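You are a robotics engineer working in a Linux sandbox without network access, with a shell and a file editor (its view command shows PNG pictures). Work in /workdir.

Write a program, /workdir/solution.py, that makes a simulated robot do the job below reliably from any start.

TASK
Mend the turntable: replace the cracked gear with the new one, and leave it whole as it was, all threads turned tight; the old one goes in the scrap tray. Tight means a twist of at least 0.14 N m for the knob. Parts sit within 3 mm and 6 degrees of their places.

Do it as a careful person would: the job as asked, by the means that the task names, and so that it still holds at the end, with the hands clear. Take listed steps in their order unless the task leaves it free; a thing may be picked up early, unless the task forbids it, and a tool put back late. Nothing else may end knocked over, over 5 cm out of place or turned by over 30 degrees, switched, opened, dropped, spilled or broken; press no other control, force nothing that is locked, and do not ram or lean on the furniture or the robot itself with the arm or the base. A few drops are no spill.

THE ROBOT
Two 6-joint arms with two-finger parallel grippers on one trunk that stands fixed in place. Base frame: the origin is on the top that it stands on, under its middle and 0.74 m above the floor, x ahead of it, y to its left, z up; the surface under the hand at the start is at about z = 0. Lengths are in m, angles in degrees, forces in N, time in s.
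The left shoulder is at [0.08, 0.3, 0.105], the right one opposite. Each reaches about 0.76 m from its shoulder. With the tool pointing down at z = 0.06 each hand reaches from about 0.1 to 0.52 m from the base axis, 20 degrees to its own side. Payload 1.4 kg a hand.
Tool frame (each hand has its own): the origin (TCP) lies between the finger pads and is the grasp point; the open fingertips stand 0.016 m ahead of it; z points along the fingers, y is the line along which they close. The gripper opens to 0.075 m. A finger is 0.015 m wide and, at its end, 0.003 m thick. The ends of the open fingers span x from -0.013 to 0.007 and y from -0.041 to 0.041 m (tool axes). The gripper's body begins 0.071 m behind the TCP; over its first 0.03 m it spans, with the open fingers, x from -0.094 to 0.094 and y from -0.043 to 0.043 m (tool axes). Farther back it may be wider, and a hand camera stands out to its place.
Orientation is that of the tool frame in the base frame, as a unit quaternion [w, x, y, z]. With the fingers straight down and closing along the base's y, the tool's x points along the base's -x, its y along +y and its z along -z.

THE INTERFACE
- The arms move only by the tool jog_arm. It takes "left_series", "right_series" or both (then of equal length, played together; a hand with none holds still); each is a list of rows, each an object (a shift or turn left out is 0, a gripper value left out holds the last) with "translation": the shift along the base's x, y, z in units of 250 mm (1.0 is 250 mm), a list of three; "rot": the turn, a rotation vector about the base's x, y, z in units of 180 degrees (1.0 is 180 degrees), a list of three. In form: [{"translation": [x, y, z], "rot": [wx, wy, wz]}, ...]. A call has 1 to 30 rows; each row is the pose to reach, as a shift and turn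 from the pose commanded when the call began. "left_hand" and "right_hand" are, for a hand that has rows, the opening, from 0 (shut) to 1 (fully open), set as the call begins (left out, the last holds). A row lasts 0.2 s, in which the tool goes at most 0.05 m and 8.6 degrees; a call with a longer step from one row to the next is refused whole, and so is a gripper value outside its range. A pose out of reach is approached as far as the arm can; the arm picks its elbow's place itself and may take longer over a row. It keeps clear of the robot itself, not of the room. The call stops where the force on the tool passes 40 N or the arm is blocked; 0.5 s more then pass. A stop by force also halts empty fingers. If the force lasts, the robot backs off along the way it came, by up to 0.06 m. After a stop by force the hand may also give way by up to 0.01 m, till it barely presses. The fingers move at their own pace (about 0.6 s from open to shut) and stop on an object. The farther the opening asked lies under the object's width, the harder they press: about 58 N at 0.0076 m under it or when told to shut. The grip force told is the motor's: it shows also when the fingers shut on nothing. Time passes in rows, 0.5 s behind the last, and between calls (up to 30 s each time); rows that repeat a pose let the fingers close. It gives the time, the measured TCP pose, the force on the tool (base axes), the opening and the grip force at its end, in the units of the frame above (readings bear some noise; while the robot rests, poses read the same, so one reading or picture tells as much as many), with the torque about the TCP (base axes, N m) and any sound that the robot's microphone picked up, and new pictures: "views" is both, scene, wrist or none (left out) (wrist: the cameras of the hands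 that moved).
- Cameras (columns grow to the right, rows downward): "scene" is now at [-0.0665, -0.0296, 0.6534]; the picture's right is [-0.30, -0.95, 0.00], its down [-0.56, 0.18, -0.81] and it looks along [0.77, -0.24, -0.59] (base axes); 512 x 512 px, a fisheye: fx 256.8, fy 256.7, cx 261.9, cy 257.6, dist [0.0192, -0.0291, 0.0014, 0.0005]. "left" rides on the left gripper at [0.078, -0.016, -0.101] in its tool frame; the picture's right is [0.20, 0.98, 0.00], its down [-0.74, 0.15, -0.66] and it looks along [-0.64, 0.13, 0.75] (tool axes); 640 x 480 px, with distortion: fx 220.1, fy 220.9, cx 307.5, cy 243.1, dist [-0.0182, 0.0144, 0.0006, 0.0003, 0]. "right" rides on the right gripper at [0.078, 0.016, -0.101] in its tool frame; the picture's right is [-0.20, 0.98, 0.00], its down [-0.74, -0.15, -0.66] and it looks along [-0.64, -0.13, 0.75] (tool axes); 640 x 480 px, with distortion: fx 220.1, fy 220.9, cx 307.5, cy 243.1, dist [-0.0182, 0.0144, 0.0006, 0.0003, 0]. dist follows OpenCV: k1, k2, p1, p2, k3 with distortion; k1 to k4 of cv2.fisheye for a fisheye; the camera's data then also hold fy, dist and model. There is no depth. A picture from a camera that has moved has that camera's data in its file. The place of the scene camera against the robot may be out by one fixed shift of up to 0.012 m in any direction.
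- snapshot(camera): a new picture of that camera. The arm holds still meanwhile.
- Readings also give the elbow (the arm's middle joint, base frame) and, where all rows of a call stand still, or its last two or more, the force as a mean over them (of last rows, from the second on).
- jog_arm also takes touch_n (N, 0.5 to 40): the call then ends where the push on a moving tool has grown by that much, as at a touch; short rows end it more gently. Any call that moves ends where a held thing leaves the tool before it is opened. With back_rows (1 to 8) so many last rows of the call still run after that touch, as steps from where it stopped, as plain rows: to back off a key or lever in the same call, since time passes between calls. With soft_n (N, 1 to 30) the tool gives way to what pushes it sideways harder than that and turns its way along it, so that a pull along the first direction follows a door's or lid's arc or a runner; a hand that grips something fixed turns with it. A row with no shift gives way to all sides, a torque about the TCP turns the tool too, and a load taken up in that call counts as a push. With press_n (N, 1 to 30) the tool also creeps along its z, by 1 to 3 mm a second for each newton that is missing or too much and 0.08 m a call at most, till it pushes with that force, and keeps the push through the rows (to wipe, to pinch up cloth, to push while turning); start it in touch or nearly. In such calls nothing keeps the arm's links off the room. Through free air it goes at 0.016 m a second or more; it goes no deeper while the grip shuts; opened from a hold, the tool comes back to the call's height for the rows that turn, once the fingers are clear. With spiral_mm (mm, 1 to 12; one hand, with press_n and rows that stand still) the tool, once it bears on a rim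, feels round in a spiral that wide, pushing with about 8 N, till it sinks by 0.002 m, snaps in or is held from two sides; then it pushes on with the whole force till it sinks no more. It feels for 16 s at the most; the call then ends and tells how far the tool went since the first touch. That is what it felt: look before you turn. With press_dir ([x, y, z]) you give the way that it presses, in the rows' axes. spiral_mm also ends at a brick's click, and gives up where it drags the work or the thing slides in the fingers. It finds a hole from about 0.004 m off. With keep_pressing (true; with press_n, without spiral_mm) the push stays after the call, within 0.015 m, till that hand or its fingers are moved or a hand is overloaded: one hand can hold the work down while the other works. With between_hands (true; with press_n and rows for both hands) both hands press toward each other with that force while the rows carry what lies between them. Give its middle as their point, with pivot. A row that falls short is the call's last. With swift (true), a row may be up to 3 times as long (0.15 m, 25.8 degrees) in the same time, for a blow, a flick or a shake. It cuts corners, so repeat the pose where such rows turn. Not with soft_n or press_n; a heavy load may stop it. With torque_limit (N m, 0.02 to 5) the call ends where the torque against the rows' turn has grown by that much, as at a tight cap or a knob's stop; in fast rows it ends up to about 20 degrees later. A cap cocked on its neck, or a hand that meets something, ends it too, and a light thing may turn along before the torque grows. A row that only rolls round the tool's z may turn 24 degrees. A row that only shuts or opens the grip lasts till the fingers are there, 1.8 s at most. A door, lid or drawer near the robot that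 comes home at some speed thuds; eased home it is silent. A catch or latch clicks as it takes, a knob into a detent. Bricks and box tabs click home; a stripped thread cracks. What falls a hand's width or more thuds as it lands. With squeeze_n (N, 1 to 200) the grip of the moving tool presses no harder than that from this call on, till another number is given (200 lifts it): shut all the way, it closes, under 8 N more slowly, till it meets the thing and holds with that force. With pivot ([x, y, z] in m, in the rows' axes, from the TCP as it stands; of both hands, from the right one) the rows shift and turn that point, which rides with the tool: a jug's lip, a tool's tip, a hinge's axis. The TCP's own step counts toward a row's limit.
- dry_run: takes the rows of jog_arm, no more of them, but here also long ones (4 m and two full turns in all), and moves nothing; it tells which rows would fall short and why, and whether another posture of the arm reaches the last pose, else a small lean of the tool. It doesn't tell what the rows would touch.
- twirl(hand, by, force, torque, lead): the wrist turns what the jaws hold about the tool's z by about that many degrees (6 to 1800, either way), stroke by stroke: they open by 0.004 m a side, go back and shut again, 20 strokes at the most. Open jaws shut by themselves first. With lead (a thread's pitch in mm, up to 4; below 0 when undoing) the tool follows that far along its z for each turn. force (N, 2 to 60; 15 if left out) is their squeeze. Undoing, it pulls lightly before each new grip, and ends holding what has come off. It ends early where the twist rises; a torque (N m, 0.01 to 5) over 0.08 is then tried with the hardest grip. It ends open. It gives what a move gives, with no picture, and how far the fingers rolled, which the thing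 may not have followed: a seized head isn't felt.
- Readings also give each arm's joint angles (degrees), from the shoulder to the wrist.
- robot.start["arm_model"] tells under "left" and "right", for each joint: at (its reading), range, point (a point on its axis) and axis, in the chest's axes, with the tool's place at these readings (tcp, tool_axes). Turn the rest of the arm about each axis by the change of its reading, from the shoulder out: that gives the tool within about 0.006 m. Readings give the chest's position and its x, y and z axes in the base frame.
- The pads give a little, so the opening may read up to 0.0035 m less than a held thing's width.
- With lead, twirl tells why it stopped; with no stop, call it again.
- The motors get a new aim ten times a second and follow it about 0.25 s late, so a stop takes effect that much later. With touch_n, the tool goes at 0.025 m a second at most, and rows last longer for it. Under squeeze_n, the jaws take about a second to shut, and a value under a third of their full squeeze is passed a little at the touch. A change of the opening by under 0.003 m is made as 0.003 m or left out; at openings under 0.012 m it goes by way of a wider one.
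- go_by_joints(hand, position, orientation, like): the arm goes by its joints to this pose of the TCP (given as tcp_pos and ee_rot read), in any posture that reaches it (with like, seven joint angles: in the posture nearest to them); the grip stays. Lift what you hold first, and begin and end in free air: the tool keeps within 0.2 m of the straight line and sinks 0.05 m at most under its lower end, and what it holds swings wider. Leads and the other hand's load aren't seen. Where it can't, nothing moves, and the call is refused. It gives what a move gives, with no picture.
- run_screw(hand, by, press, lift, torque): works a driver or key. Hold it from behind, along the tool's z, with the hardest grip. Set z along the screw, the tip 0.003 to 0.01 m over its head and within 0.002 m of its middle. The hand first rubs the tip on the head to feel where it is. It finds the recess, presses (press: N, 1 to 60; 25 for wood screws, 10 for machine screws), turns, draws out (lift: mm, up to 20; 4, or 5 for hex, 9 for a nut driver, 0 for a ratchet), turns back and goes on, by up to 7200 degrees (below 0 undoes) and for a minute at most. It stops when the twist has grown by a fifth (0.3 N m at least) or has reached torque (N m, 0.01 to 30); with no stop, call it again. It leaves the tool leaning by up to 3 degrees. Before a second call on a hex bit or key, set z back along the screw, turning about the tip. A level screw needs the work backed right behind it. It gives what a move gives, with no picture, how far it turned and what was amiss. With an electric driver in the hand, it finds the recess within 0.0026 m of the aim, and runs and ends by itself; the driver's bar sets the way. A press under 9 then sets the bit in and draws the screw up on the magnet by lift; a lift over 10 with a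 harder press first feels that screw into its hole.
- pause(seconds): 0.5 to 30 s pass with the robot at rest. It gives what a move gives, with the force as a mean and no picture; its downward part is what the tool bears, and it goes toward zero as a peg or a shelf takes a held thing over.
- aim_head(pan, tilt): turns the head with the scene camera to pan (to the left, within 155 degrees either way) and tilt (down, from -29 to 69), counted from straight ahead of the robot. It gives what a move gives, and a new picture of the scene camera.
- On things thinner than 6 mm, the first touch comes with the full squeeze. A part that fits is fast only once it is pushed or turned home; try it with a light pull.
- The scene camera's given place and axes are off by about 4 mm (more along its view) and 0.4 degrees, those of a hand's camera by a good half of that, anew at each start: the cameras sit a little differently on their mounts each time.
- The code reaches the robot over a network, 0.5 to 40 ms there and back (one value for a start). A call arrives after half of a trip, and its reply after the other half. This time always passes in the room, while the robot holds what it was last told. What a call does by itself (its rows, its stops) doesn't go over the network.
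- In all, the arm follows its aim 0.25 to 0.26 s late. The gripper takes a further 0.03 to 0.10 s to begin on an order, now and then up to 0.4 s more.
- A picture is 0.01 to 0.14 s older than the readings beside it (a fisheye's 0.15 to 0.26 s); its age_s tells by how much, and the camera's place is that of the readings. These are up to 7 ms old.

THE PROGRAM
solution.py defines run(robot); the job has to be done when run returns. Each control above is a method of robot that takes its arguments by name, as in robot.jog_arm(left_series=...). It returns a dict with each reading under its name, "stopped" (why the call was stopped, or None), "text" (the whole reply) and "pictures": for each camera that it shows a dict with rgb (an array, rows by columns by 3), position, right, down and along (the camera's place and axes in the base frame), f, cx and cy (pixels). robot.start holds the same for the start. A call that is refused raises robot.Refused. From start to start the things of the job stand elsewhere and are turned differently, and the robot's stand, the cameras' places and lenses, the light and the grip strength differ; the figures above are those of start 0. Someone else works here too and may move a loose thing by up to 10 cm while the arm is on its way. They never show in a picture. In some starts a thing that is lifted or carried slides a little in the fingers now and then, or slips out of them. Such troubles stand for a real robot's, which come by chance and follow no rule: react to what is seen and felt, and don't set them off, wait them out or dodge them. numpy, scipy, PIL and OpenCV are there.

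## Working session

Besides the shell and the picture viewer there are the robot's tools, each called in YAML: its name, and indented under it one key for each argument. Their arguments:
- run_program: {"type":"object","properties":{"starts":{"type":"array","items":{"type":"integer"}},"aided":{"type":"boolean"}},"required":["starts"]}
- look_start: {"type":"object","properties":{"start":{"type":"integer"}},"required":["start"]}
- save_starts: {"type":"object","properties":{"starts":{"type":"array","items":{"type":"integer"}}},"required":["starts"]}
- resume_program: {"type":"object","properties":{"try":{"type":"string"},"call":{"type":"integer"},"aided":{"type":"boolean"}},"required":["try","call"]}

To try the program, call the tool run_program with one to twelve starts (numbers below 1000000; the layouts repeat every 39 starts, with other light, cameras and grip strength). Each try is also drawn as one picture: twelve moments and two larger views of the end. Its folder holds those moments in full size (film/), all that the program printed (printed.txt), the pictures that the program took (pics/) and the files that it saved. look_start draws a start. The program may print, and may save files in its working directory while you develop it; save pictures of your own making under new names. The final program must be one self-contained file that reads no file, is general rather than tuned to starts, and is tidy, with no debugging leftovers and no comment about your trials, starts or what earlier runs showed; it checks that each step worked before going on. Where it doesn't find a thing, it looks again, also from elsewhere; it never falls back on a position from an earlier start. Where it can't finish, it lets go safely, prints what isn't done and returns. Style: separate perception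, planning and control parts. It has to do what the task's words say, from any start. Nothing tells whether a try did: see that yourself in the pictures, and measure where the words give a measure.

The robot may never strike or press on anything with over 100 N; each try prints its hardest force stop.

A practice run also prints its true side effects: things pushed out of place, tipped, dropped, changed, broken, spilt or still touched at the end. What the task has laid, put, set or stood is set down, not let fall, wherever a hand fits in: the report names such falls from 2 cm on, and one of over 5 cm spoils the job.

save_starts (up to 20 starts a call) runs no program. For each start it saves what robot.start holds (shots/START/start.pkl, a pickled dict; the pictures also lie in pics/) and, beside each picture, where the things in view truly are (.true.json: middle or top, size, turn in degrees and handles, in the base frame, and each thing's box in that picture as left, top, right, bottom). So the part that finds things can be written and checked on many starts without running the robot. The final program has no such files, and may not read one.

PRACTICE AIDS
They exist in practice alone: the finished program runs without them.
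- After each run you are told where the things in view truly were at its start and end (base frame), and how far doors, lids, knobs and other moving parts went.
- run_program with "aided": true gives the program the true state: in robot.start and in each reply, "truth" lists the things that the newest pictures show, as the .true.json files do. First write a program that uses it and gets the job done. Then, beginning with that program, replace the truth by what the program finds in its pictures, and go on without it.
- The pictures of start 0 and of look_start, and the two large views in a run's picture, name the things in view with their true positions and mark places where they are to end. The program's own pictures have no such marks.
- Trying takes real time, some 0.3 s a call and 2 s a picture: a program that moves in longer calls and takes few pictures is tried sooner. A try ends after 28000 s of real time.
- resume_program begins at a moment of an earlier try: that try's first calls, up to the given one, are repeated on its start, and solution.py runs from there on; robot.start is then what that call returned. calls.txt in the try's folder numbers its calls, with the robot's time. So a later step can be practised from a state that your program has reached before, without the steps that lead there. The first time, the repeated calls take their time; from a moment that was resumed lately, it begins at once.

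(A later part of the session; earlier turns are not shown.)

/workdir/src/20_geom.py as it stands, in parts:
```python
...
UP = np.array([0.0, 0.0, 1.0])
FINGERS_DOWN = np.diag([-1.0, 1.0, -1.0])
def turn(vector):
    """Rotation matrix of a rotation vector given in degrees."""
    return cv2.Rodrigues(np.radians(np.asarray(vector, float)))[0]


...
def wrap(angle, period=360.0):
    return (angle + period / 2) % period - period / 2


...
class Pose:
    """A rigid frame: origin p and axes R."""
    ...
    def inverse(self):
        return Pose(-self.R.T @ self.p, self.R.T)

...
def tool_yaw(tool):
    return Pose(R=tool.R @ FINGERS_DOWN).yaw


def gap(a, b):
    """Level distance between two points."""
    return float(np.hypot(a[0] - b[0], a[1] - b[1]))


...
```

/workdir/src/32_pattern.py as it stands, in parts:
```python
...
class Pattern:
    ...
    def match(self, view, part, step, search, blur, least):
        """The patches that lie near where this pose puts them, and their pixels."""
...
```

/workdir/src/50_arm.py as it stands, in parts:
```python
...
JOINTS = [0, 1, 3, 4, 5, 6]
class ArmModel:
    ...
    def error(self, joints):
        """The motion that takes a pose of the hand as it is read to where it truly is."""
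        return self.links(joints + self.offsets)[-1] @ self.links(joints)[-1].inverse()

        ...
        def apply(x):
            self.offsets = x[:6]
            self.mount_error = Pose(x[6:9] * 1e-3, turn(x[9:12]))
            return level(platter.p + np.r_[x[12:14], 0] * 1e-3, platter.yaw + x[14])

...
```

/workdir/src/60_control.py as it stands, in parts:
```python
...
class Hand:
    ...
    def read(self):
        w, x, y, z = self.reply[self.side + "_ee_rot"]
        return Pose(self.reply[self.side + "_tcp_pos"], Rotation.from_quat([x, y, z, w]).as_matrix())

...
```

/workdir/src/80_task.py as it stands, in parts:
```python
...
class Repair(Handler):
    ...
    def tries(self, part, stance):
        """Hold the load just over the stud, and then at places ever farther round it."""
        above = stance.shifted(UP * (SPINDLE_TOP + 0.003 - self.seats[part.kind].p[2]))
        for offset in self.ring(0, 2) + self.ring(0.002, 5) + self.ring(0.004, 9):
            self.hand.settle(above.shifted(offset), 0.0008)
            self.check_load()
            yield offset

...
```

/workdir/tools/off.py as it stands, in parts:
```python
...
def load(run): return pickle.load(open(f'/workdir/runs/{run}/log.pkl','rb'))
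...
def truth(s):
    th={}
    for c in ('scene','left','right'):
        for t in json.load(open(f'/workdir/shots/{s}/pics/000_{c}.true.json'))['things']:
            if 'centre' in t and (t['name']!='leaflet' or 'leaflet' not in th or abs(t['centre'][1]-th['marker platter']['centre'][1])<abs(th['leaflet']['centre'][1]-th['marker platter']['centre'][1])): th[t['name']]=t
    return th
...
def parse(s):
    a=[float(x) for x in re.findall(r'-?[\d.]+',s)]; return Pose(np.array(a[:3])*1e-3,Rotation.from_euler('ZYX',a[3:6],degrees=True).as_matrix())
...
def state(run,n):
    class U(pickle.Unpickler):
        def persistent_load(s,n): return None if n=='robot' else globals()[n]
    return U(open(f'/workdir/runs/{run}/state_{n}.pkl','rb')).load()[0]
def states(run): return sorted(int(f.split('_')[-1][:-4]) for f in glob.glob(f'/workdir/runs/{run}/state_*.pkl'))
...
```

```bash
cd /workdir && cat > /tmp/a.py <<'E'
exec(open('/workdir/tools/off.py').read())
import warnings; warnings.simplefilter('ignore')
rows=[]
for d in sorted(glob.glob('/workdir/runs/028_*')+glob.glob('/workdir/runs/039_*')+glob.glob('/workdir/runs/045_*')+glob.glob('/workdir/runs/027_*')):
    run=os.path.basename(d); job=state(run,states(run)[0]); m=job.hand.model; L=load(run); side=job.hand.side; sp=job.spindle
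    def T(i):
        r=L[i][2]; w,x,y,z=r[side+'_ee_rot']; q=np.array(r[side+'_joint angles'])[JOINTS]
        return m.error(q)@Pose(r[side+'_tcp_pos'],Rotation.from_quat([x,y,z,w]).as_matrix())
    grip=None; tries=[]
    for l in open(d+'/dev.txt'):
        g=re.match(r'> grip (knob) \w+ (\[.*?\]) at (\[.*?\]) \(\[(.*?)\]',l)
        if g:
            a=[float(x) for x in re.findall(r'-?[\d.]+',g.group(2))]; grip=np.array(a[:3])*1e-3
            est=parse(g.group(3)).p; tru=np.array([float(x) for x in g.group(4).split(',')])
        t=re.match(r'  #(\d+) .*touch_n=8 ',l)
        if t:
            i=int(t.group(1)); S=np.array(truth(int(run.split('start')[1])%39)['knob']['centre'])
            bias=(tru-S)-(est-sp)
            a,b=T(i).apply(grip)-sp,T(i+1).apply(grip)-sp
            tries.append([*(a[:2]+bias[:2])*1e3,a[2]*1e3-88,*(b[:2]+bias[:2])*1e3,b[2]*1e3-88,L[i+1][2][side+'_contact_force'][2],a[2]*1e3-88+bias[2]*1e3-88+0*1,0])
    if tries:
        tries[-1][-1]=1; rows+=tries
        if len(tries)>2: print(run); print(np.round(tries,1))
a=np.array(rows); np.set_printoptions(precision=1)
for ok in (0,1):
    b=a[a[:,-1]==ok]; print(ok,len(b),'r',np.percentile(np.hypot(b[:,0],b[:,1]),[10,50,90]),'z',np.percentile(b[:,2],[10,50,90]),'ztrue',np.percentile(b[:,7],[10,50,90]),'dz',np.percentile(b[:,5]-b[:,2],[10,50,90]),'F',np.percentile(b[:,6],[10,50,90]),'xy',b[:,:2].mean(0))
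E
python3 /tmp/a.py
```

```text
027_start101
[[   2.4    2.6    7.9   -6.2    2.6    7.7    2.2 -167.5    0. ]
 [   2.7    3.6    8.    -6.8    2.8    7.6    2.2 -167.4    0. ]
 [  -0.2    1.4    6.1   -1.9    3.7    5.2    1.2 -169.3    1. ]]
027_start38
[[  -1.1    1.6    8.9   -5.2    1.5    8.5    3.7 -168.3    0. ]
 [  -1.2    2.2    8.8   -4.9    2.4    8.5    4.6 -168.4    0. ]
 [   0.7    3.9    9.1   -4.7    0.4    8.5    4.9 -168.1    0. ]
 [  -0.8    4.4    9.5   -5.6    2.9    8.5    3.3 -167.7    0. ]
 [  -3.8    1.3    9.1   -5.9    1.     8.5    4.8 -168.1    0. ]
 [  -1.5    0.8    9.2   -5.2   -1.5    8.7    3.8 -168.     0. ]
 [   0.6    0.1    7.5   -3.4    3.9    6.8    0.6 -169.7    1. ]]
027_start41
[[  -2.1    2.1    8.1    0.1    3.7    7.6    2.4 -168.9    0. ]
 [  -0.8    1.9    8.    -5.1    4.7    6.1   -5.6 -169.     0. ]
 [  -0.9    3.2    8.2   -4.5    4.6    7.1   -0.1 -168.8    0. ]
 [  -2.     5.1    8.5   -5.5    5.4    6.1    0.  -168.5    1. ]]
028_start113
[[  -1.2    1.3    9.1   -4.3    4.3    8.5    5.3 -168.3    0. ]
 [  -0.4    1.4    9.2   -4.1    5.5    8.3    2.8 -168.2    0. ]
 [   0.     2.3    9.3   -1.2    5.2    8.2    1.3 -168.1    0. ]
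 [  -2.     3.5    9.3   -3.6    6.9    8.6    4.7 -168.1    0. ]
 [  -3.5    2.5    9.3   -1.5    5.2    6.9   -3.5 -168.1    1. ]]
028_start115
[[  -2.5    2.5    9.4   -3.1    2.4    8.     4.4 -168.9    0. ]
 [  -2.4    1.4    9.3   -0.7    4.9    8.4    0.7 -169.     0. ]
 [  -0.2    2.9    9.1   -0.9    5.     7.    -1.8 -169.2    1. ]]
028_start118
[[  -2.4    1.3    9.5   -4.5   -0.6    7.9    3.9 -168.2    0. ]
 [  -1.7    1.9    9.7   -2.9    4.7    7.7    2.1 -168.     0. ]
 [  -0.6    2.7    9.3   -3.1    0.2    8.     4.8 -168.4    0. ]
 [  -2.1    4.7    9.5   -7.2    2.5    8.1    0.5 -168.2    0. ]
 [  -4.     0.9    9.6   -6.     1.6    8.1    2.  -168.1    0. ]
 [  -2.1    0.3   10.    -2.6    3.7    7.3    0.8 -167.7    0. ]
 [   0.1    0.5    8.    -1.8    3.8    6.    -2.7 -169.7    1. ]]
045_start155
[[  -1.9   -2.     7.    -5.6   -1.6    6.     5.9 -168.3    0. ]
 [   1.6    2.3    7.    -5.8   -2.8    6.     5.2 -168.3    0. ]
 [  -0.5   -0.4    5.    -2.     0.1    3.9    4.9 -170.3    1. ]]
045_start161
[[  -1.5    1.8    8.9   -5.6    5.     8.1    3.6 -168.9    0. ]
 [  -1.4    2.2    9.1   -5.1    2.3    8.3    3.6 -168.7    0. ]
 [  -0.6    3.9    9.1   -4.4    4.1    8.3    3.8 -168.7    0. ]
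 [  -2.3    4.3    9.2   -5.5    5.1    8.1    5.4 -168.6    0. ]
 [  -3.5    2.3    8.9   -6.7    4.5    8.3    3.2 -168.9    0. ]
 [  -2.     1.5    8.8   -4.8    1.4    8.4    3.5 -169.     0. ]
 [   0.4    1.     7.2   -1.2    4.7    6.3    1.  -170.6    1. ]]
0 39 r [1.8 2.8 4.2] z [7.9 9.1 9.5] ztrue [-168.9 -168.3 -167.7] dz [-1.7 -0.8 -0.4] F [0.7 3.6 5.3] xy [-1.3  2. ]
1 46 r [0.4 1.2 2.9] z [6.1 7.2 8.9] ztrue [-170.3 -169.7 -168.1] dz [-2.5 -1.6 -1. ] F [-2.5  0.9  4.1] xy [-0.8  0.6]
```

```bash
cd /workdir && cat > /tmp/a.py <<'E'
exec(open('/workdir/tools/off.py').read())
import warnings; warnings.simplefilter('ignore')
rows={}
for d in sorted(glob.glob('/workdir/runs/028_*')+glob.glob('/workdir/runs/039_*')+glob.glob('/workdir/runs/045_*')+glob.glob('/workdir/runs/027_*')):
    run=os.path.basename(d); job=state(run,states(run)[0]); sp=job.spindle; S=np.array(truth(int(run.split('start')[1])%39)['knob']['centre'])
    for l in open(d+'/dev.txt'):
        g=re.match(r'> grip (knob|new gear|platter) True (\[.*?\]) at (\[.*?\]) \(\[(.*?)\]',l)
        if g:
            est=parse(g.group(3)); tru=np.array([float(x) for x in g.group(4).split(',')])
            if gap(est.p,sp)<0.012 and est.p[2]>0.1 and (g.group(1)!='knob' or abs(wrap(est.yaw-job.facing-90))<20) :
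                a=[float(x) for x in re.findall(r'-?[\d.]+',g.group(2))]
                G=Pose(np.array(a[:3])*1e-3,Rotation.from_euler('ZYX',a[3:6],degrees=True).as_matrix()@FINGERS_DOWN)
                yaw=tool_yaw(est@G.inverse()); bias=(tru-S)-(est.p-sp)
                rows.setdefault((g.group(1),run[:3]>'030'),[]).append([*(turn(-UP*yaw)@bias)[:2]*1e3,*(turn(-UP*job.facing)@bias)[:2]*1e3,wrap(yaw-job.facing),a[0],a[1]])
np.set_printoptions(precision=1)
for k,v in sorted(rows.items()): v=np.array(v); print(k,len(v),'mean',v.mean(0),'std',v.std(0))
E
python3 /tmp/a.py
```

```text
('knob', False) 47 mean [ 2.4 -0.1  0.2  2.4 88.5  1.1  0.1] std [0.8 0.4 0.4 0.8 1.  1.2 0.7]
('knob', True) 45 mean [ 2.  -0.   0.1  2.  88.4  0.9 -0. ] std [0.8 0.5 0.5 0.8 1.  1.1 0.8]
('new gear', False) 25 mean [ 1.3 -0.2  1.3 -0.1  0.6  0.9  0.1] std [0.7 0.9 0.6 0.9 3.7 1.2 0.8]
('new gear', True) 23 mean [ 1.4 -0.1  1.4 -0.1  0.2  0.9  0. ] std [0.5 0.7 0.5 0.7 3.8 1.1 0.8]
('platter', False) 47 mean [ 0.9 -0.   1.  -0.1 -1.8  0.5  0.1] std [0.4 0.6 0.4 0.6 7.5 0.8 0.7]
('platter', True) 47 mean [ 0.9 -0.1  0.9 -0.1 -0.4  0.5  0. ] std [0.3 0.7 0.3 0.7 5.7 0.8 0.8]
```

```bash
cd /workdir && ls && ls src tools bak && wc -l src/*.py && cat tools/mk.sh && diff -r src bak/src5 && echo same
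```

```text
__pycache__
bak
pics
resume.txt
runs
shots
solution.py
src
start0
tools
view
bak:
final_a.py
src1
src2
src3
src4
src5

src:
10_head.py
20_geom.py
30_camera.py
32_pattern.py
34_find.py
40_work.py
50_arm.py
55_plan.py
60_control.py
70_handler.py
80_task.py

tools:
cal.pkl
cam.py
dev.py
ed.py
errfit.py
kin.py
lint.py
mk.sh
moves.py
near.py
off.py
pat.py
plat.py
rep.sh
sheet.py
slides.py
summary.py
x1.py
x2.py
x3.py
x4.py
x5.py
x6.py
x7.py
x8.py
xlib.py
   46 src/10_head.py
  122 src/20_geom.py
   78 src/30_camera.py
   72 src/32_pattern.py
  207 src/34_find.py
   77 src/40_work.py
   87 src/50_arm.py
  183 src/55_plan.py
  135 src/60_control.py
  224 src/70_handler.py
  370 src/80_task.py
 1601 total
#!/bin/bash
cd /workdir
if [ $# -gt 0 ]; then cat src/*.py tools/dev.py "$@" > solution.py; else cat src/*.py > solution.py; fi
mkdir -p /tmp/chk && cd /tmp/chk && python3 -c "import runpy; runpy.run_path('/workdir/solution.py')['run']; print('built')"
same
```

```bash
cd /workdir && cat src/10_head.py src/20_geom.py src/30_camera.py src/32_pattern.py src/34_find.py src/40_work.py
```

```text
"""Replace the cracked gear of the marker turntable.

Lengths are in metres and angles in degrees. A part's frame lies in the middle of its underside, z up.
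"""
from contextlib import suppress
from dataclasses import dataclass
from functools import cached_property, lru_cache
from itertools import chain, product

import cv2
import numpy as np
from scipy import ndimage
from scipy.optimize import least_squares
from scipy.spatial.transform import Rotation


@dataclass(frozen=True)
class Kind:
    """The measures of a round part."""
    radius: float
    height: float
    face: float       # height of the plane by which the cameras find it
    held: float       # height of the tool's origin when it is gripped
    width: float      # between the fingers
    seat: float       # height of its underside on the turntable


KNOB = Kind(radius=0.015, height=0.021, face=0.0155, held=0.023, width=0.029, seat=0.088)
PLATTER = Kind(radius=0.072, height=0.021, face=0.0055, held=0.025, width=0.040, seat=0.066)
GEAR = Kind(radius=0.028, height=0.020, face=0.010, held=0.028, width=0.022, seat=0.046)

TEETH = 26
TOOTH_PITCH = 360 / TEETH
MARKER_RING, MARKER_SIDE = 0.0484, 0.0237
MARKER_CODES = (
    "01110 10010 10010 11101 10010", "10010 10010 00001 00001 10010",
    "11101 10010 10010 10010 11101", "00001 10010 00001 11101 11101",
    "01110 11101 10010 01110 00001", "10010 11101 00001 10010 00001",
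    "11101 11101 10010 00001 00001", "00001 01110 00001 01110 10010")
SPINDLE_TOP, GEAR_TRAIN_TOP = 0.096, 0.056
THREAD_PITCH = 0.001
HOUSING = (0.070, 0.085, 0.036)    # half its length, half its width, its height
FLANGES = (0.035, 0.105, 0.005)
TRAY = (0.055, 0.050, 0.028)
TRAY_FLOOR = 0.004
FINGERTIP = 0.016


# ---------------------------------------------------------------- geometry

UP = np.array([0.0, 0.0, 1.0])
FINGERS_DOWN = np.diag([-1.0, 1.0, -1.0])


def turn(vector):
    """Rotation matrix of a rotation vector given in degrees."""
    return cv2.Rodrigues(np.radians(np.asarray(vector, float)))[0]


def turn_vector(matrix):
    return np.degrees(Rotation.from_matrix(matrix).as_rotvec())


def wrap(angle, period=360.0):
    return (angle + period / 2) % period - period / 2


def direction(angle):
    """Level unit vectors at these headings."""
    a = np.radians(angle)
    return np.stack([np.cos(a), np.sin(a), 0 * a], -1)


def heading(vector):
    return float(np.degrees(np.arctan2(vector[1], vector[0])))


def at_height(point, z):
    return np.array([point[0], point[1], z], float)


class Pose:
    """A rigid frame: origin p and axes R."""

    def __init__(self, p=(0, 0, 0), R=None):
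        self.p = np.array(p, float)
        self.R = np.eye(3) if R is None else np.array(R, float)

    def __matmul__(self, other):
        return Pose(self.p + self.R @ other.p, self.R @ other.R)

    def inverse(self):
        return Pose(-self.R.T @ self.p, self.R.T)

    def apply(self, points):
        return np.asarray(points, float) @ self.R.T + self.p

    def shifted(self, shift):
        return Pose(self.p + shift, self.R)

    def turned(self, vector):
        return Pose(self.p, turn(vector) @ self.R)

    def towards(self, other, share):
        return Pose(self.p + share * (other.p - self.p),
                    turn(share * turn_vector(other.R @ self.R.T)) @ self.R)

    def angle(self, other):
        return float(np.linalg.norm(turn_vector(other.R @ self.R.T)))

    @property
    def yaw(self):
        return heading([self.R[0, 0] + self.R[1, 1], self.R[1, 0] - self.R[0, 1]])

    @property
    def tilt(self):
        return float(np.degrees(np.arccos(np.clip(self.R[2, 2], -1, 1))))


def level(point, yaw=0.0):
    return Pose(point, turn(UP * yaw))


def fingers_down(point, yaw, lean=0.0):
    """Tool pose with the camera looking along the heading yaw; lean tips the fingers that way."""
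    return Pose(point, turn(UP * yaw) @ turn([0, -lean, 0]) @ FINGERS_DOWN)


def tool_yaw(tool):
    return Pose(R=tool.R @ FINGERS_DOWN).yaw


def gap(a, b):
    """Level distance between two points."""
    return float(np.hypot(a[0] - b[0], a[1] - b[1]))


def plane_grid(frame, half, step):
    """Points of a square grid in the x-y plane of a frame; rows follow x, columns y."""
    n = int(round(half / step))
    x, y = np.mgrid[-n:n + 1, -n:n + 1] * step
    return frame.apply(np.stack([x, y, 0 * x], -1))


def cylinder(radius, *heights):
    """Points round the z axis at these heights."""
    return np.concatenate([direction(np.arange(0, 360, 10)) * radius + UP * z for z in heights])


@dataclass
class Solid:
    """An upright box, or a cylinder where only one half size is given, that reaches from the bench to a top."""
    pose: Pose
    half: tuple
    top: float
    wall: float = np.inf    # its thickness, if it is hollow

    def outside(self, points):
        """How far points lie outside its outline; negative within it."""
        x, y, _ = np.moveaxis((points - self.pose.p) @ turn(UP * self.pose.yaw), -1, 0)
        if len(self.half) == 1:
            return np.hypot(x, y) - self.half[0]
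        x, y = np.abs(x) - self.half[0], np.abs(y) - self.half[1]
        return np.hypot(np.maximum(x, 0), np.maximum(y, 0)) + np.minimum(np.maximum(x, y), 0)

    def heights(self, points):
        outside = self.outside(points)
        return self.top * ((outside < 0) & (outside > -self.wall))


# -------------------------------------------------------------- perception

class View:
    """A picture with its lens and the pose of its camera."""

    def __init__(self, picture):
        self.rgb = np.ascontiguousarray(picture["rgb"], np.uint8)
        self.red = self.rgb[..., 0].astype(np.float32)
        axes = np.array([picture["right"], picture["down"], picture["along"]], float).T
        self.told = Pose(picture["position"], Rotation.from_matrix(axes).as_matrix())
        self.pose = self.told
        self.focal = np.array([picture["f"], picture.get("fy", picture["f"])], float)
        self.centre = np.array([picture["cx"], picture["cy"]], float)
        self.dist = np.array(picture["dist"], float)
        self.fisheye = picture.get("model") == "fisheye"
        self.shown = np.ones_like(self.red)    # zero where the robot itself may be in the way

    def project(self, points):
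        """Pixels of points in the base frame; what lies behind the lens falls outside the picture."""
        x, y, z = np.moveaxis((np.asarray(points, float) - self.pose.p) @ self.pose.R, -1, 0)
        k = self.dist
        if self.fisheye:
            r = np.maximum(np.hypot(x, y), 1e-12)
            t = np.minimum(np.arctan2(r, z), 1.5)
            gain = t * (1 + k[0] * t ** 2 + k[1] * t ** 4 + k[2] * t ** 6 + k[3] * t ** 8) / r
            u, v = x * gain, y * gain
        else:
            z = np.maximum(z, 0.3 * np.hypot(x, y) + 1e-9)
            x, y = x / z, y / z
            r2 = x * x + y * y
            gain = 1 + k[0] * r2 + k[1] * r2 ** 2 + k[4] * r2 ** 3
            u = x * gain + 2 * k[2] * x * y + k[3] * (r2 + 2 * x * x)
            v = y * gain + k[2] * (r2 + 2 * y * y) + 2 * k[3] * x * y
        return np.stack([u, v], -1) * self.focal + self.centre

    def sample(self, image, points):
        """Values of an image at the pixels of a two-dimensional array of points."""
        pixels = self.project(points).astype(np.float32)
        return cv2.remap(image, pixels[..., 0], pixels[..., 1], cv2.INTER_CUBIC)

    @cached_property
    def colours(self):
        """Masks of the colours that matter, judged against the green of the bench to cancel the camera's cast."""
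        r, g, b = np.moveaxis(np.log(cv2.GaussianBlur(self.rgb.astype(np.float32), (0, 0), 0.6) + 2), -1, 0)
        red, blue, lit = r - g, b - g, np.maximum(r, g) > np.log(22)
        green = lit & (red < -0.1) & (red > -0.45) & (blue < -0.02) & (blue > -0.35)
        bench = [np.median(c[green]) for c in (red, blue, g)] if green.sum() > 2000 else (-0.23, -0.14, 4.7)
        red, blue, bright = red - bench[0], blue - bench[1], g - bench[2]
        paint = np.clip((0.31 * red - 0.55 * blue) / 0.4, 0, 1.3) * (bright > -0.3)    # the share of yellow line
        bare = np.hypot(red - 0.31 * paint, blue + 0.55 * paint) < 0.115
        masks = {"bench": bare & (bright > -0.9),
                 "white": (np.hypot(red - 0.25, blue - 0.11) < 0.18) & ~bare & (bright > -0.7),
                 "tan": (red > 0.36) & (blue < -0.2) & ~bare, "orange": (red > 0.62) & (blue < -0.35),
                 "red": (red > 0.75) & (blue > -0.35)}
        return {name: (mask & lit).astype(np.float32) for name, mask in masks.items()}

    def hide(self, points):
        self.shown *= 1 - self.silhouette(points)

    def shows(self, point):
        return self.sample(self.shown, np.reshape(point, (1, 1, 3)))[0, 0] > 0.5

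    def silhouette(self, points):
        """Mask of the pixels that a convex body through these points covers."""
        mask = np.zeros(self.red.shape, np.uint8)
        hull = cv2.convexHull(np.round(self.project(points) * 16).astype(np.int32))
        return cv2.fillConvexPoly(mask, hull, 1, cv2.LINE_8, 4).astype(np.float32)


def peak(scores):
    """Value of the highest score and its offset from the middle of the array, to a part of a cell."""
    i, j = np.unravel_index(np.argmax(scores), scores.shape)
    if not (0 < i < scores.shape[0] - 1 and 0 < j < scores.shape[1] - 1):
        return -1.0, np.zeros(2)
    fine = [0.5 * (a - c) / (a - 2 * b + c - 1e-9) for a, b, c in (scores[i - 1:i + 2, j], scores[i, j - 1:j + 2])]
    return float(scores[i, j]), np.array([i, j]) + fine - (np.array(scores.shape) - 1) / 2


MARKER_BITS = np.array([np.pad(np.pad([[int(bit) for bit in row] for row in code.split()], 1), 1, constant_values=1)
                        for code in MARKER_CODES], float)


def draw_marker(index, x, y):
    row, column = (np.clip(np.floor((a / MARKER_SIDE + 0.5) * 7).astype(int) + 1, 0, 8) for a in (x, y))
    return MARKER_BITS[index][row, column]


def draw_teeth(index, x, y):
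    centre = TOOTH_PATTERN.centres[index]
    x, y = x + centre[0], y + centre[1]
    off_tooth = np.abs(wrap(np.degrees(np.arctan2(y, x)), TOOTH_PITCH)) / TOOTH_PITCH
    return (np.hypot(x, y) < np.interp(off_tooth, [0.10, 0.22, 0.30], [0.0281, 0.0261, 0.0237])) * 1.0


class Pattern:
    """Patches on the flat face of a part, by which its pose is measured.

    Each stage gives the grid step, the search distance, the blur and the least correlation of one round of matching.
    """

    def __init__(self, centres, half, draw, stages, least, tolerance):
        self.centres, self.half, self.draw = centres, half, draw
        self.stages, self.least, self.tolerance = stages, least, tolerance

    @lru_cache(maxsize=None)
    def template(self, index, step, blur):
        n = int(self.half / step)
        x, y = np.mgrid[-4 * n - 2:4 * n + 3, -4 * n - 2:4 * n + 3] * step / 4
        return ndimage.gaussian_filter(self.draw(index, x, y), 4 * blur / step)[2::4, 2::4].astype(np.float32)

    def match(self, view, part, step, search, blur, least):
        """The patches that lie near where this pose puts them, and their pixels."""
        points, pixels = [], []
        for index, centre in enumerate(self.centres):
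            template = self.template(index, step, blur)
            grid = plane_grid(part @ Pose(centre), (len(template) // 2) * step + search, step)
            score, offset = peak(cv2.matchTemplate(view.sample(view.red, grid), template, cv2.TM_CCOEFF_NORMED))
            if score > least:
                points.append(centre)
                pixels.append(view.project(part.apply(centre + np.r_[offset * step, 0])))
        return np.array(points), np.array(pixels)

    def track(self, view, guess, stiffness=0.005):
        """Pose of the part from a close guess, or None; stiffness holds it to the guess's height and tilt."""
        def moved(x):
            return guess @ Pose(x[:3] * 1e-3, turn(x[3:]))

        def misfit(x):
            return np.r_[(view.project(moved(x).apply(points)) - pixels).ravel(), stiffness * x[2:5]]

        x = np.zeros(6)
        for stage in self.stages:
            points, pixels = self.match(view, moved(x), *stage)
            if len(points) < self.least:
                return None
            x = least_squares(misfit, x, loss="soft_l1", f_scale=0.3).x
        errors = np.hypot(*misfit(x)[:-3].reshape(-1, 2).T)
        return moved(x) if np.sum(errors < self.tolerance) >= self.least else None


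MARKER_PATTERN = Pattern(
    direction(45.0 * np.arange(8)) * MARKER_RING + UP * PLATTER.face, MARKER_SIDE / 2 + 0.002, draw_marker,
    ((0.001, 0.012, 0.0012, 0.6), (0.0005, 0.005, 0.0007, 0.75), (0.0004, 0.002, 0.0006, 0.85),
     (0.0004, 0.002, 0.0006, 0.85)), least=4, tolerance=0.4)
TOOTH_PATTERN = Pattern(
    direction(TOOTH_PITCH * np.arange(TEETH)) * 0.0255 + UP * GEAR.face, 0.005, draw_teeth,
    ((0.0004, 0.0024, 0.0006, 0.7), (0.0003, 0.0015, 0.0005, 0.75), (0.0003, 0.0012, 0.0005, 0.75)),
    least=7, tolerance=1.0)


def face_grid(frame, kind, half, step):
    return plane_grid(frame @ Pose(UP * kind.face), half, step)


@lru_cache(maxsize=None)
def platter_template(yaw, step):
    points = plane_grid(level((0, 0, 0), -yaw), PLATTER.radius + 2 * step, step / 2)
    radius = np.hypot(points[..., 0], points[..., 1])
    picture = np.where(radius < PLATTER.radius, 1.0, 0.3)
    for index, centre in enumerate(MARKER_PATTERN.centres):
        picture *= draw_marker(index, points[..., 0] - centre[0], points[..., 1] - centre[1])
    picture[(radius < 0.028) | (radius > PLATTER.radius + 0.005)] = 0.6
    return ndimage.gaussian_filter(picture, 1.5)[::2, ::2].astype(np.float32)


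def spot_platter(view, frame, search):
    """Score and rough pose of the platter, if it lies in the x-y plane of a frame."""
    step = 0.0024
    image = view.sample(view.red, face_grid(frame, PLATTER, search + PLATTER.radius, step / 2))
    image = np.sqrt(np.maximum(cv2.GaussianBlur(image, (0, 0), 1)[::2, ::2], 0))
    image[::2] += 0.5    # keeps the correlation defined where the picture is blank
    spots = [peak(cv2.matchTemplate(image, platter_template(yaw, step), cv2.TM_CCOEFF_NORMED)) + (yaw,)
             for yaw in range(0, 360, 6)]
    score, offset, yaw = max(spots, key=lambda spot: spot[0])
    return score, frame @ level(np.r_[offset * step, 0], yaw)


def find_platter(view, frames, search):
    for frame in frames:
        platter = MARKER_PATTERN.track(view, frame)
        platter = platter or MARKER_PATTERN.track(view, spot_platter(view, frame, search)[1])
        if platter:
            return platter
    return None


def spot_teeth(view, frame, search, colour):
    """Score and rough pose of a gear of this colour, if it lies in the x-y plane of a frame."""
    step = 0.0006
    x, y, _ = np.moveaxis(plane_grid(Pose(), GEAR.radius + 0.002, step), -1, 0)
    ring, face = np.exp(-((np.hypot(x, y) - 0.0257) / 0.0018) ** 2), np.hypot(x, y) < 0.022
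    grid = face_grid(frame, GEAR, search + GEAR.radius, step)
    image = np.log(np.maximum(view.sample(view.red, grid), 0) + 10)
    detail = image - cv2.GaussianBlur(image, (0, 0), 0.002 / step)
    detail /= np.sqrt(cv2.GaussianBlur(detail ** 2, (0, 0), 0.003 / step) + 0.03 ** 2)
    cosine, sine = (correlate(detail, ring * wave(TEETH * np.arctan2(y, x)) / ring.sum()) for wave in (np.cos, np.sin))
    strength = np.hypot(cosine, sine) * (correlate(view.sample(view.colours[colour], grid), face / face.sum()) > 0.4)
    score, offset = peak(strength)
    best = np.argmax(strength)
    return score, frame @ level(np.r_[offset * step, 0], heading([cosine.flat[best], sine.flat[best]]) / TEETH)


def find_gear(view, frames, search, colour):
    score, guess = max((spot_teeth(view, frame, search, colour) for frame in frames), key=lambda spot: spot[0])
    return TOOTH_PATTERN.track(view, guess, stiffness=0.1) if score > 0.2 else None


def correlate(image, kernel):
    return cv2.matchTemplate(image.astype(np.float32), kernel.astype(np.float32), cv2.TM_CCORR)


def spot_shapes(view, evidence, frame, half, search, step, rim):
    """Places in the x-y plane of a frame where the evidence fills an outline but not its rim, the best first."""
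    points = plane_grid(Pose(), np.linalg.norm(half) + rim, step)
    image = view.sample(evidence, plane_grid(frame, search + np.linalg.norm(half) + rim, step))
    yaws = range(0, 180, 10) if len(half) > 1 else [0]
    scores = []
    for yaw in yaws:
        outside = Solid(level((0, 0, 0), yaw), half, 0).outside(points)
        within, around = outside < 0, (outside > 0.3 * rim) & (outside < rim)
        scores.append(correlate(image, within / within.sum() - around / around.sum()))
    best, turns = np.max(scores, 0), np.argmax(scores, 0)
    cells = np.argwhere((best == ndimage.maximum_filter(best, int(2 * half[0] / step))) & (best > 0.3))
    spots = [(best[i, j], frame @ level(np.r_[([i, j] - (np.array(best.shape) - 1) / 2) * step, 0], yaws[turns[i, j]]))
             for i, j in cells]
    return sorted(spots, key=lambda spot: -spot[0])


def spot_discs(view, frame, search, kind, colour, least):
    """Rough poses of round patches of a part's size and colour, the best first."""
    evidence = view.colours[colour] - 0.5 * view.colours["bench"]
    spots = spot_shapes(view, evidence, frame @ Pose(UP * kind.face), (kind.radius,), search, 0.002, 0.016)
    return [pose @ Pose(-UP * kind.face) for score, pose in spots if score > least]


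KNOB_BODIES = (cylinder(KNOB.width / 2, 0.0105, 0.020), cylinder(0.008, 0, 0.0105))    # its head and its stem


def knob_footing(knob):
    """The point under the middle of the knob's head, at the height of whatever it lies on."""
    return at_height(knob.apply(UP * KNOB.face), knob.apply(np.concatenate(KNOB_BODIES))[:, 2].min())


def knob_rests(footing):
    """The poses in which the knob can lie: upright, on head and stem, on the rim of its head, or upside down."""
    turns = [(0, 0), (180, 0)] + [(tilt, yaw) for tilt in (53, 90) for yaw in range(0, 360, 6)]
    poses = [level((0, 0, 0), yaw) @ Pose(R=turn([0, tilt, 0])) for tilt, yaw in turns]
    return [pose.shifted(footing - knob_footing(pose)) for pose in poses]


def bore_evidence(view, knob):
    """Positive where a pose turns the knob's bore to the camera and a dark spot is there, negative where none is."""
    sight = view.pose.p - knob.p
    if -knob.R[:, 2] @ sight < 0.4 * np.linalg.norm(sight):
        return 0.0
    face = cv2.blur(view.sample(view.red, plane_grid(knob, 0.005, 0.0005)), (4, 4))
    return 0.7 - face[6:-6, 6:-6].min() / (np.percentile(face, 70) + 1)


def sight_plane(view, point):
    """A frame at a point: level, unless it has to be tipped to face a camera that sees it at a flat angle."""
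    sight = view.pose.p - point
    slant = heading([sight[2], gap(view.pose.p, point)])
    return level(point, heading(sight)) @ Pose(R=turn([0, max(slant - 42, 0), 0]))


def fit_knob(view, frame, poses):
    """Shift each pose along a frame's x-y plane on to the red patch there; returns how well they fit, and where."""
    step, half, eye = 0.0005, 0.034, frame.inverse().apply(view.pose.p)
    seen = view.sample(view.colours["red"], plane_grid(frame, half, step)) > 0.5
    seen = ndimage.binary_fill_holes(ndimage.binary_opening(seen, iterations=2))
    scores, places = np.zeros(len(poses)), np.array([knob.p for knob in poses])
    for index, knob in enumerate(poses if seen.any() else ()):
        for _ in range(2):
            drawn = np.zeros(seen.shape, np.uint8)
            for rays in ((frame.inverse() @ knob).apply(body) - eye for body in KNOB_BODIES):
                cells = ((eye - rays * eye[2] / rays[:, 2:])[:, 1::-1] + half) / step
                cv2.fillConvexPoly(drawn, cv2.convexHull(np.round(cells * 16).astype(np.int32)), 1, cv2.LINE_8, 4)
            knob = knob.shifted(frame.R[:, :2] @ (np.argwhere(seen).mean(0) - np.argwhere(drawn).mean(0)) * step)
        scores[index] = np.sum(seen & drawn) / np.sum(seen | drawn) + 0.3 * bore_evidence(view, knob)
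        places[index] = knob.p
    return scores, places


def find_knob(view, poses, search):
    """Pose of the knob by its outline, taking it to lie as one of these poses of one footing does; or None."""
    frame, fits = sight_plane(view, poses[0].apply(UP * KNOB.face)), []
    for spot in spot_discs(view, frame @ Pose(-UP * KNOB.face), search, KNOB, "red", 0.5)[:3]:
        shift = spot.apply(UP * KNOB.face) - frame.p
        fits += zip(*fit_knob(view, frame.shifted(shift), [knob.shifted(shift) for knob in poses]), poses)
    score, place, knob = max(fits, key=lambda fit: fit[0], default=(0, None, None))
    return Pose(place, knob.R) if score > 0.7 else None


def find_knob_rest(views, footing):
    """How the knob lies at a footing. One outline leaves that open, so the views have to be from different sides."""
    frame, poses = Pose(footing + UP * KNOB.face), knob_rests(footing)
    scores, places = map(np.array, zip(*(fit_knob(view, frame, poses) for view in views)))
    weights = np.clip(scores.max(1) - 0.75, 1e-6, 0.15)    # a view that shows it only in part counts for less
    middles = np.average(places, 0, weights)
    best = np.argmax(np.average(scores - 20 * np.linalg.norm(places - middles, axis=2), 0, weights))
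    return Pose(middles[best], poses[best].R)


def find_tray(view, centre, search, hidden=None):
    """Pose of the scrap tray; hidden holds the points of a part that may hang in front of it."""
    shown = 1 if hidden is None else 1 - view.silhouette(hidden)
    orange, bench = view.colours["orange"] * shown, view.colours["bench"]
    frame = Pose(at_height(centre, TRAY[2] / 2))
    for score, tray in spot_shapes(view, orange - 0.5 * bench, frame, TRAY[:2], search, 0.003, 0.025)[:1]:
        inside = plane_grid(tray, 0.045, 0.003)
        if score > 0.5 and view.sample(orange, inside).mean() > 0.25 and view.sample(bench, inside).mean() < 0.1:
            return level(at_height(tray.p, 0), tray.yaw)
    return None


def housing_yaw(views, spindle):
    """The turn of the housing about the spindle at which it covers least of what is seen as bench."""
    grids = [plane_grid(Pose(at_height(spindle, z)), 0.12, 0.003) for z in (0, HOUSING[2])]
    bench = np.max([view.sample(view.colours["bench"], grid) for view in views for grid in grids], 0) > 0.5
    return min(range(0, 180, 3), key=lambda yaw: np.clip(
        0.008 - Solid(level(spindle, yaw), HOUSING[:2], 0).outside(grids[0][bench]), 0, None).sum())


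@dataclass
class Part:
    """A loose part, with the pose at which it was last seen."""
    name: str
    kind: Kind
    colour: str
    pose: Pose = None
    fallen: bool = False    # it may lie any way up

    @property
    def toppled(self):
        return self.kind is KNOB and self.pose.tilt > 30

    def solids(self):
        lift = self.pose.p[2] + self.kind.radius * np.sin(np.radians(min(self.pose.tilt, 90)))
        return [Solid(self.pose, (self.kind.radius,), lift + self.kind.face),
                Solid(self.pose, (self.kind.width / 2,), self.pose.p[2] + self.kind.height)]

    def spot(self, view, centre, search):
        if self.kind is not PLATTER:
            return spot_discs(view, Pose(centre), search, self.kind, self.colour, 0.9)[:3]
        score, platter = spot_platter(view, Pose(centre), search)
        return [platter] if score > 0.45 else []

    def find(self, view, frames, search):
        """Its pose in a close view, near one of these frames, or None."""
        if self.kind is PLATTER:
            return find_platter(view, frames, search)
        if self.kind is KNOB:
            return find_knob(view, frames, search)
        return find_gear(view, frames, search, self.colour)


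class Workplace:
    """What is known of the bench within one arm's reach: where it is bare, and what stands on it."""
    STEP, HALF = 0.004, 0.68

    def __init__(self, foot):
        self.foot = foot
        self.cells = plane_grid(Pose(foot), self.HALF, self.STEP)
        self.explained = np.zeros(self.cells.shape[:2], bool)
        self.mast_foot = Solid(Pose(), (0.065,), 0.08)
        self.robot_parts = [self.mast_foot, Solid(Pose(), (0.03,), 0.6),
                            Solid(Pose(foot), (0.04, 0.1), 0.012), Solid(Pose(foot), (0.04,), 0.06)]
        self.housing = self.tray = None
        self.knob, self.platter = Part("knob", KNOB, "red"), Part("platter", PLATTER, "white")
        self.old_gear, self.new_gear = Part("cracked gear", GEAR, "tan"), Part("new gear", GEAR, "white")

    def learn(self, view):
        bare = (view.sample(view.colours["bench"] * view.shown, self.cells) > 0.7).astype(np.uint8)
        _, patches, sizes, _ = cv2.connectedComponentsWithStats(cv2.morphologyEx(bare, cv2.MORPH_OPEN, np.ones((3, 3))))
        self.explained |= (patches > 0) & (sizes[patches, cv2.CC_STAT_AREA] > 150)

    def solids(self, without=None):
        """The known things, apart from one part."""
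        found = list(self.robot_parts)
        if self.housing:
            found += [Solid(self.housing, FLANGES[:2], FLANGES[2]), Solid(self.housing, HOUSING[:2], HOUSING[2]),
                      Solid(self.housing, (0.07,), GEAR_TRAIN_TOP), Solid(self.housing, (0.005,), SPINDLE_TOP)]
        if self.tray:
            found += [Solid(self.tray, TRAY[:2], TRAY_FLOOR), Solid(self.tray, TRAY[:2], TRAY[2], wall=0.006)]
        for part in (self.knob, self.platter, self.old_gear, self.new_gear):
            if part.pose and part is not without:
                found += part.solids()
        return found

    def heights(self, without=None, reserved=()):
        """A height for each cell. What was never seen bare and is no known thing is taken to rise steeply."""
        for solid in self.solids():
            self.explained |= solid.outside(self.cells) < 0.01
        depth = ndimage.distance_transform_edt(ndimage.binary_opening(~self.explained)) * self.STEP
        heights = np.where(depth > 0, np.minimum(0.02 + 3 * depth, 0.3), 0)
        for solid in self.solids(without) + list(reserved):
            heights = np.maximum(heights, solid.heights(self.cells))
        return heights

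    def support(self, point, part):
        """The height of what a part would rest on at a point."""
        return max(solid.heights(point) for solid in self.solids(part))

    def lookup(self, grid, points):
        index = np.round((points[:, :2] - self.foot[:2] + self.HALF) / self.STEP).astype(int)
        return grid[tuple(np.clip(index, 0, len(grid) - 1).T)]

    def spots(self, part, view):
        """Rough poses at which a wide view may show a part on the bench."""
        centre, search = (self.foot, 0.55) if view.fisheye else (at_height(view.pose.p, 0), 0.3)
        return [spot for spot in part.spot(view, centre, search)
                if view.shows(spot.p) and all(solid.outside(spot.p) > 0 for solid in self.robot_parts)]

    def locate(self, part, view, search):
        """A part's pose in a close view, near its last one or on any surface that it may have fallen on; or None."""
        levels = [0.0]
        if gap(part.pose.p, self.housing.p) < 0.2:
            levels = [KNOB.seat + 0.004, PLATTER.seat + PLATTER.face, GEAR.seat + 0.006, HOUSING[2], 0.0]
        if part.kind is not KNOB:
            return part.find(view, [part.pose] + [level(at_height(part.pose.p, z), part.pose.yaw) for z in levels
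                                                  if abs(z - part.pose.p[2]) > 0.006 or part.pose.tilt > 3], search)
        if not part.fallen:
            return part.find(view, [part.pose], search)
        poses = (part.find(view, knob_rests(at_height(part.pose.p, z)), search) for z in levels)
        for footing in map(knob_footing, filter(None, poses)):
            if abs(self.support(footing, part) - footing[2]) < 0.011:
                return level(footing)
        return None

    def forget(self, point, radius):
        self.explained &= Solid(Pose(point), (radius,), 0).outside(self.cells) > 0
```

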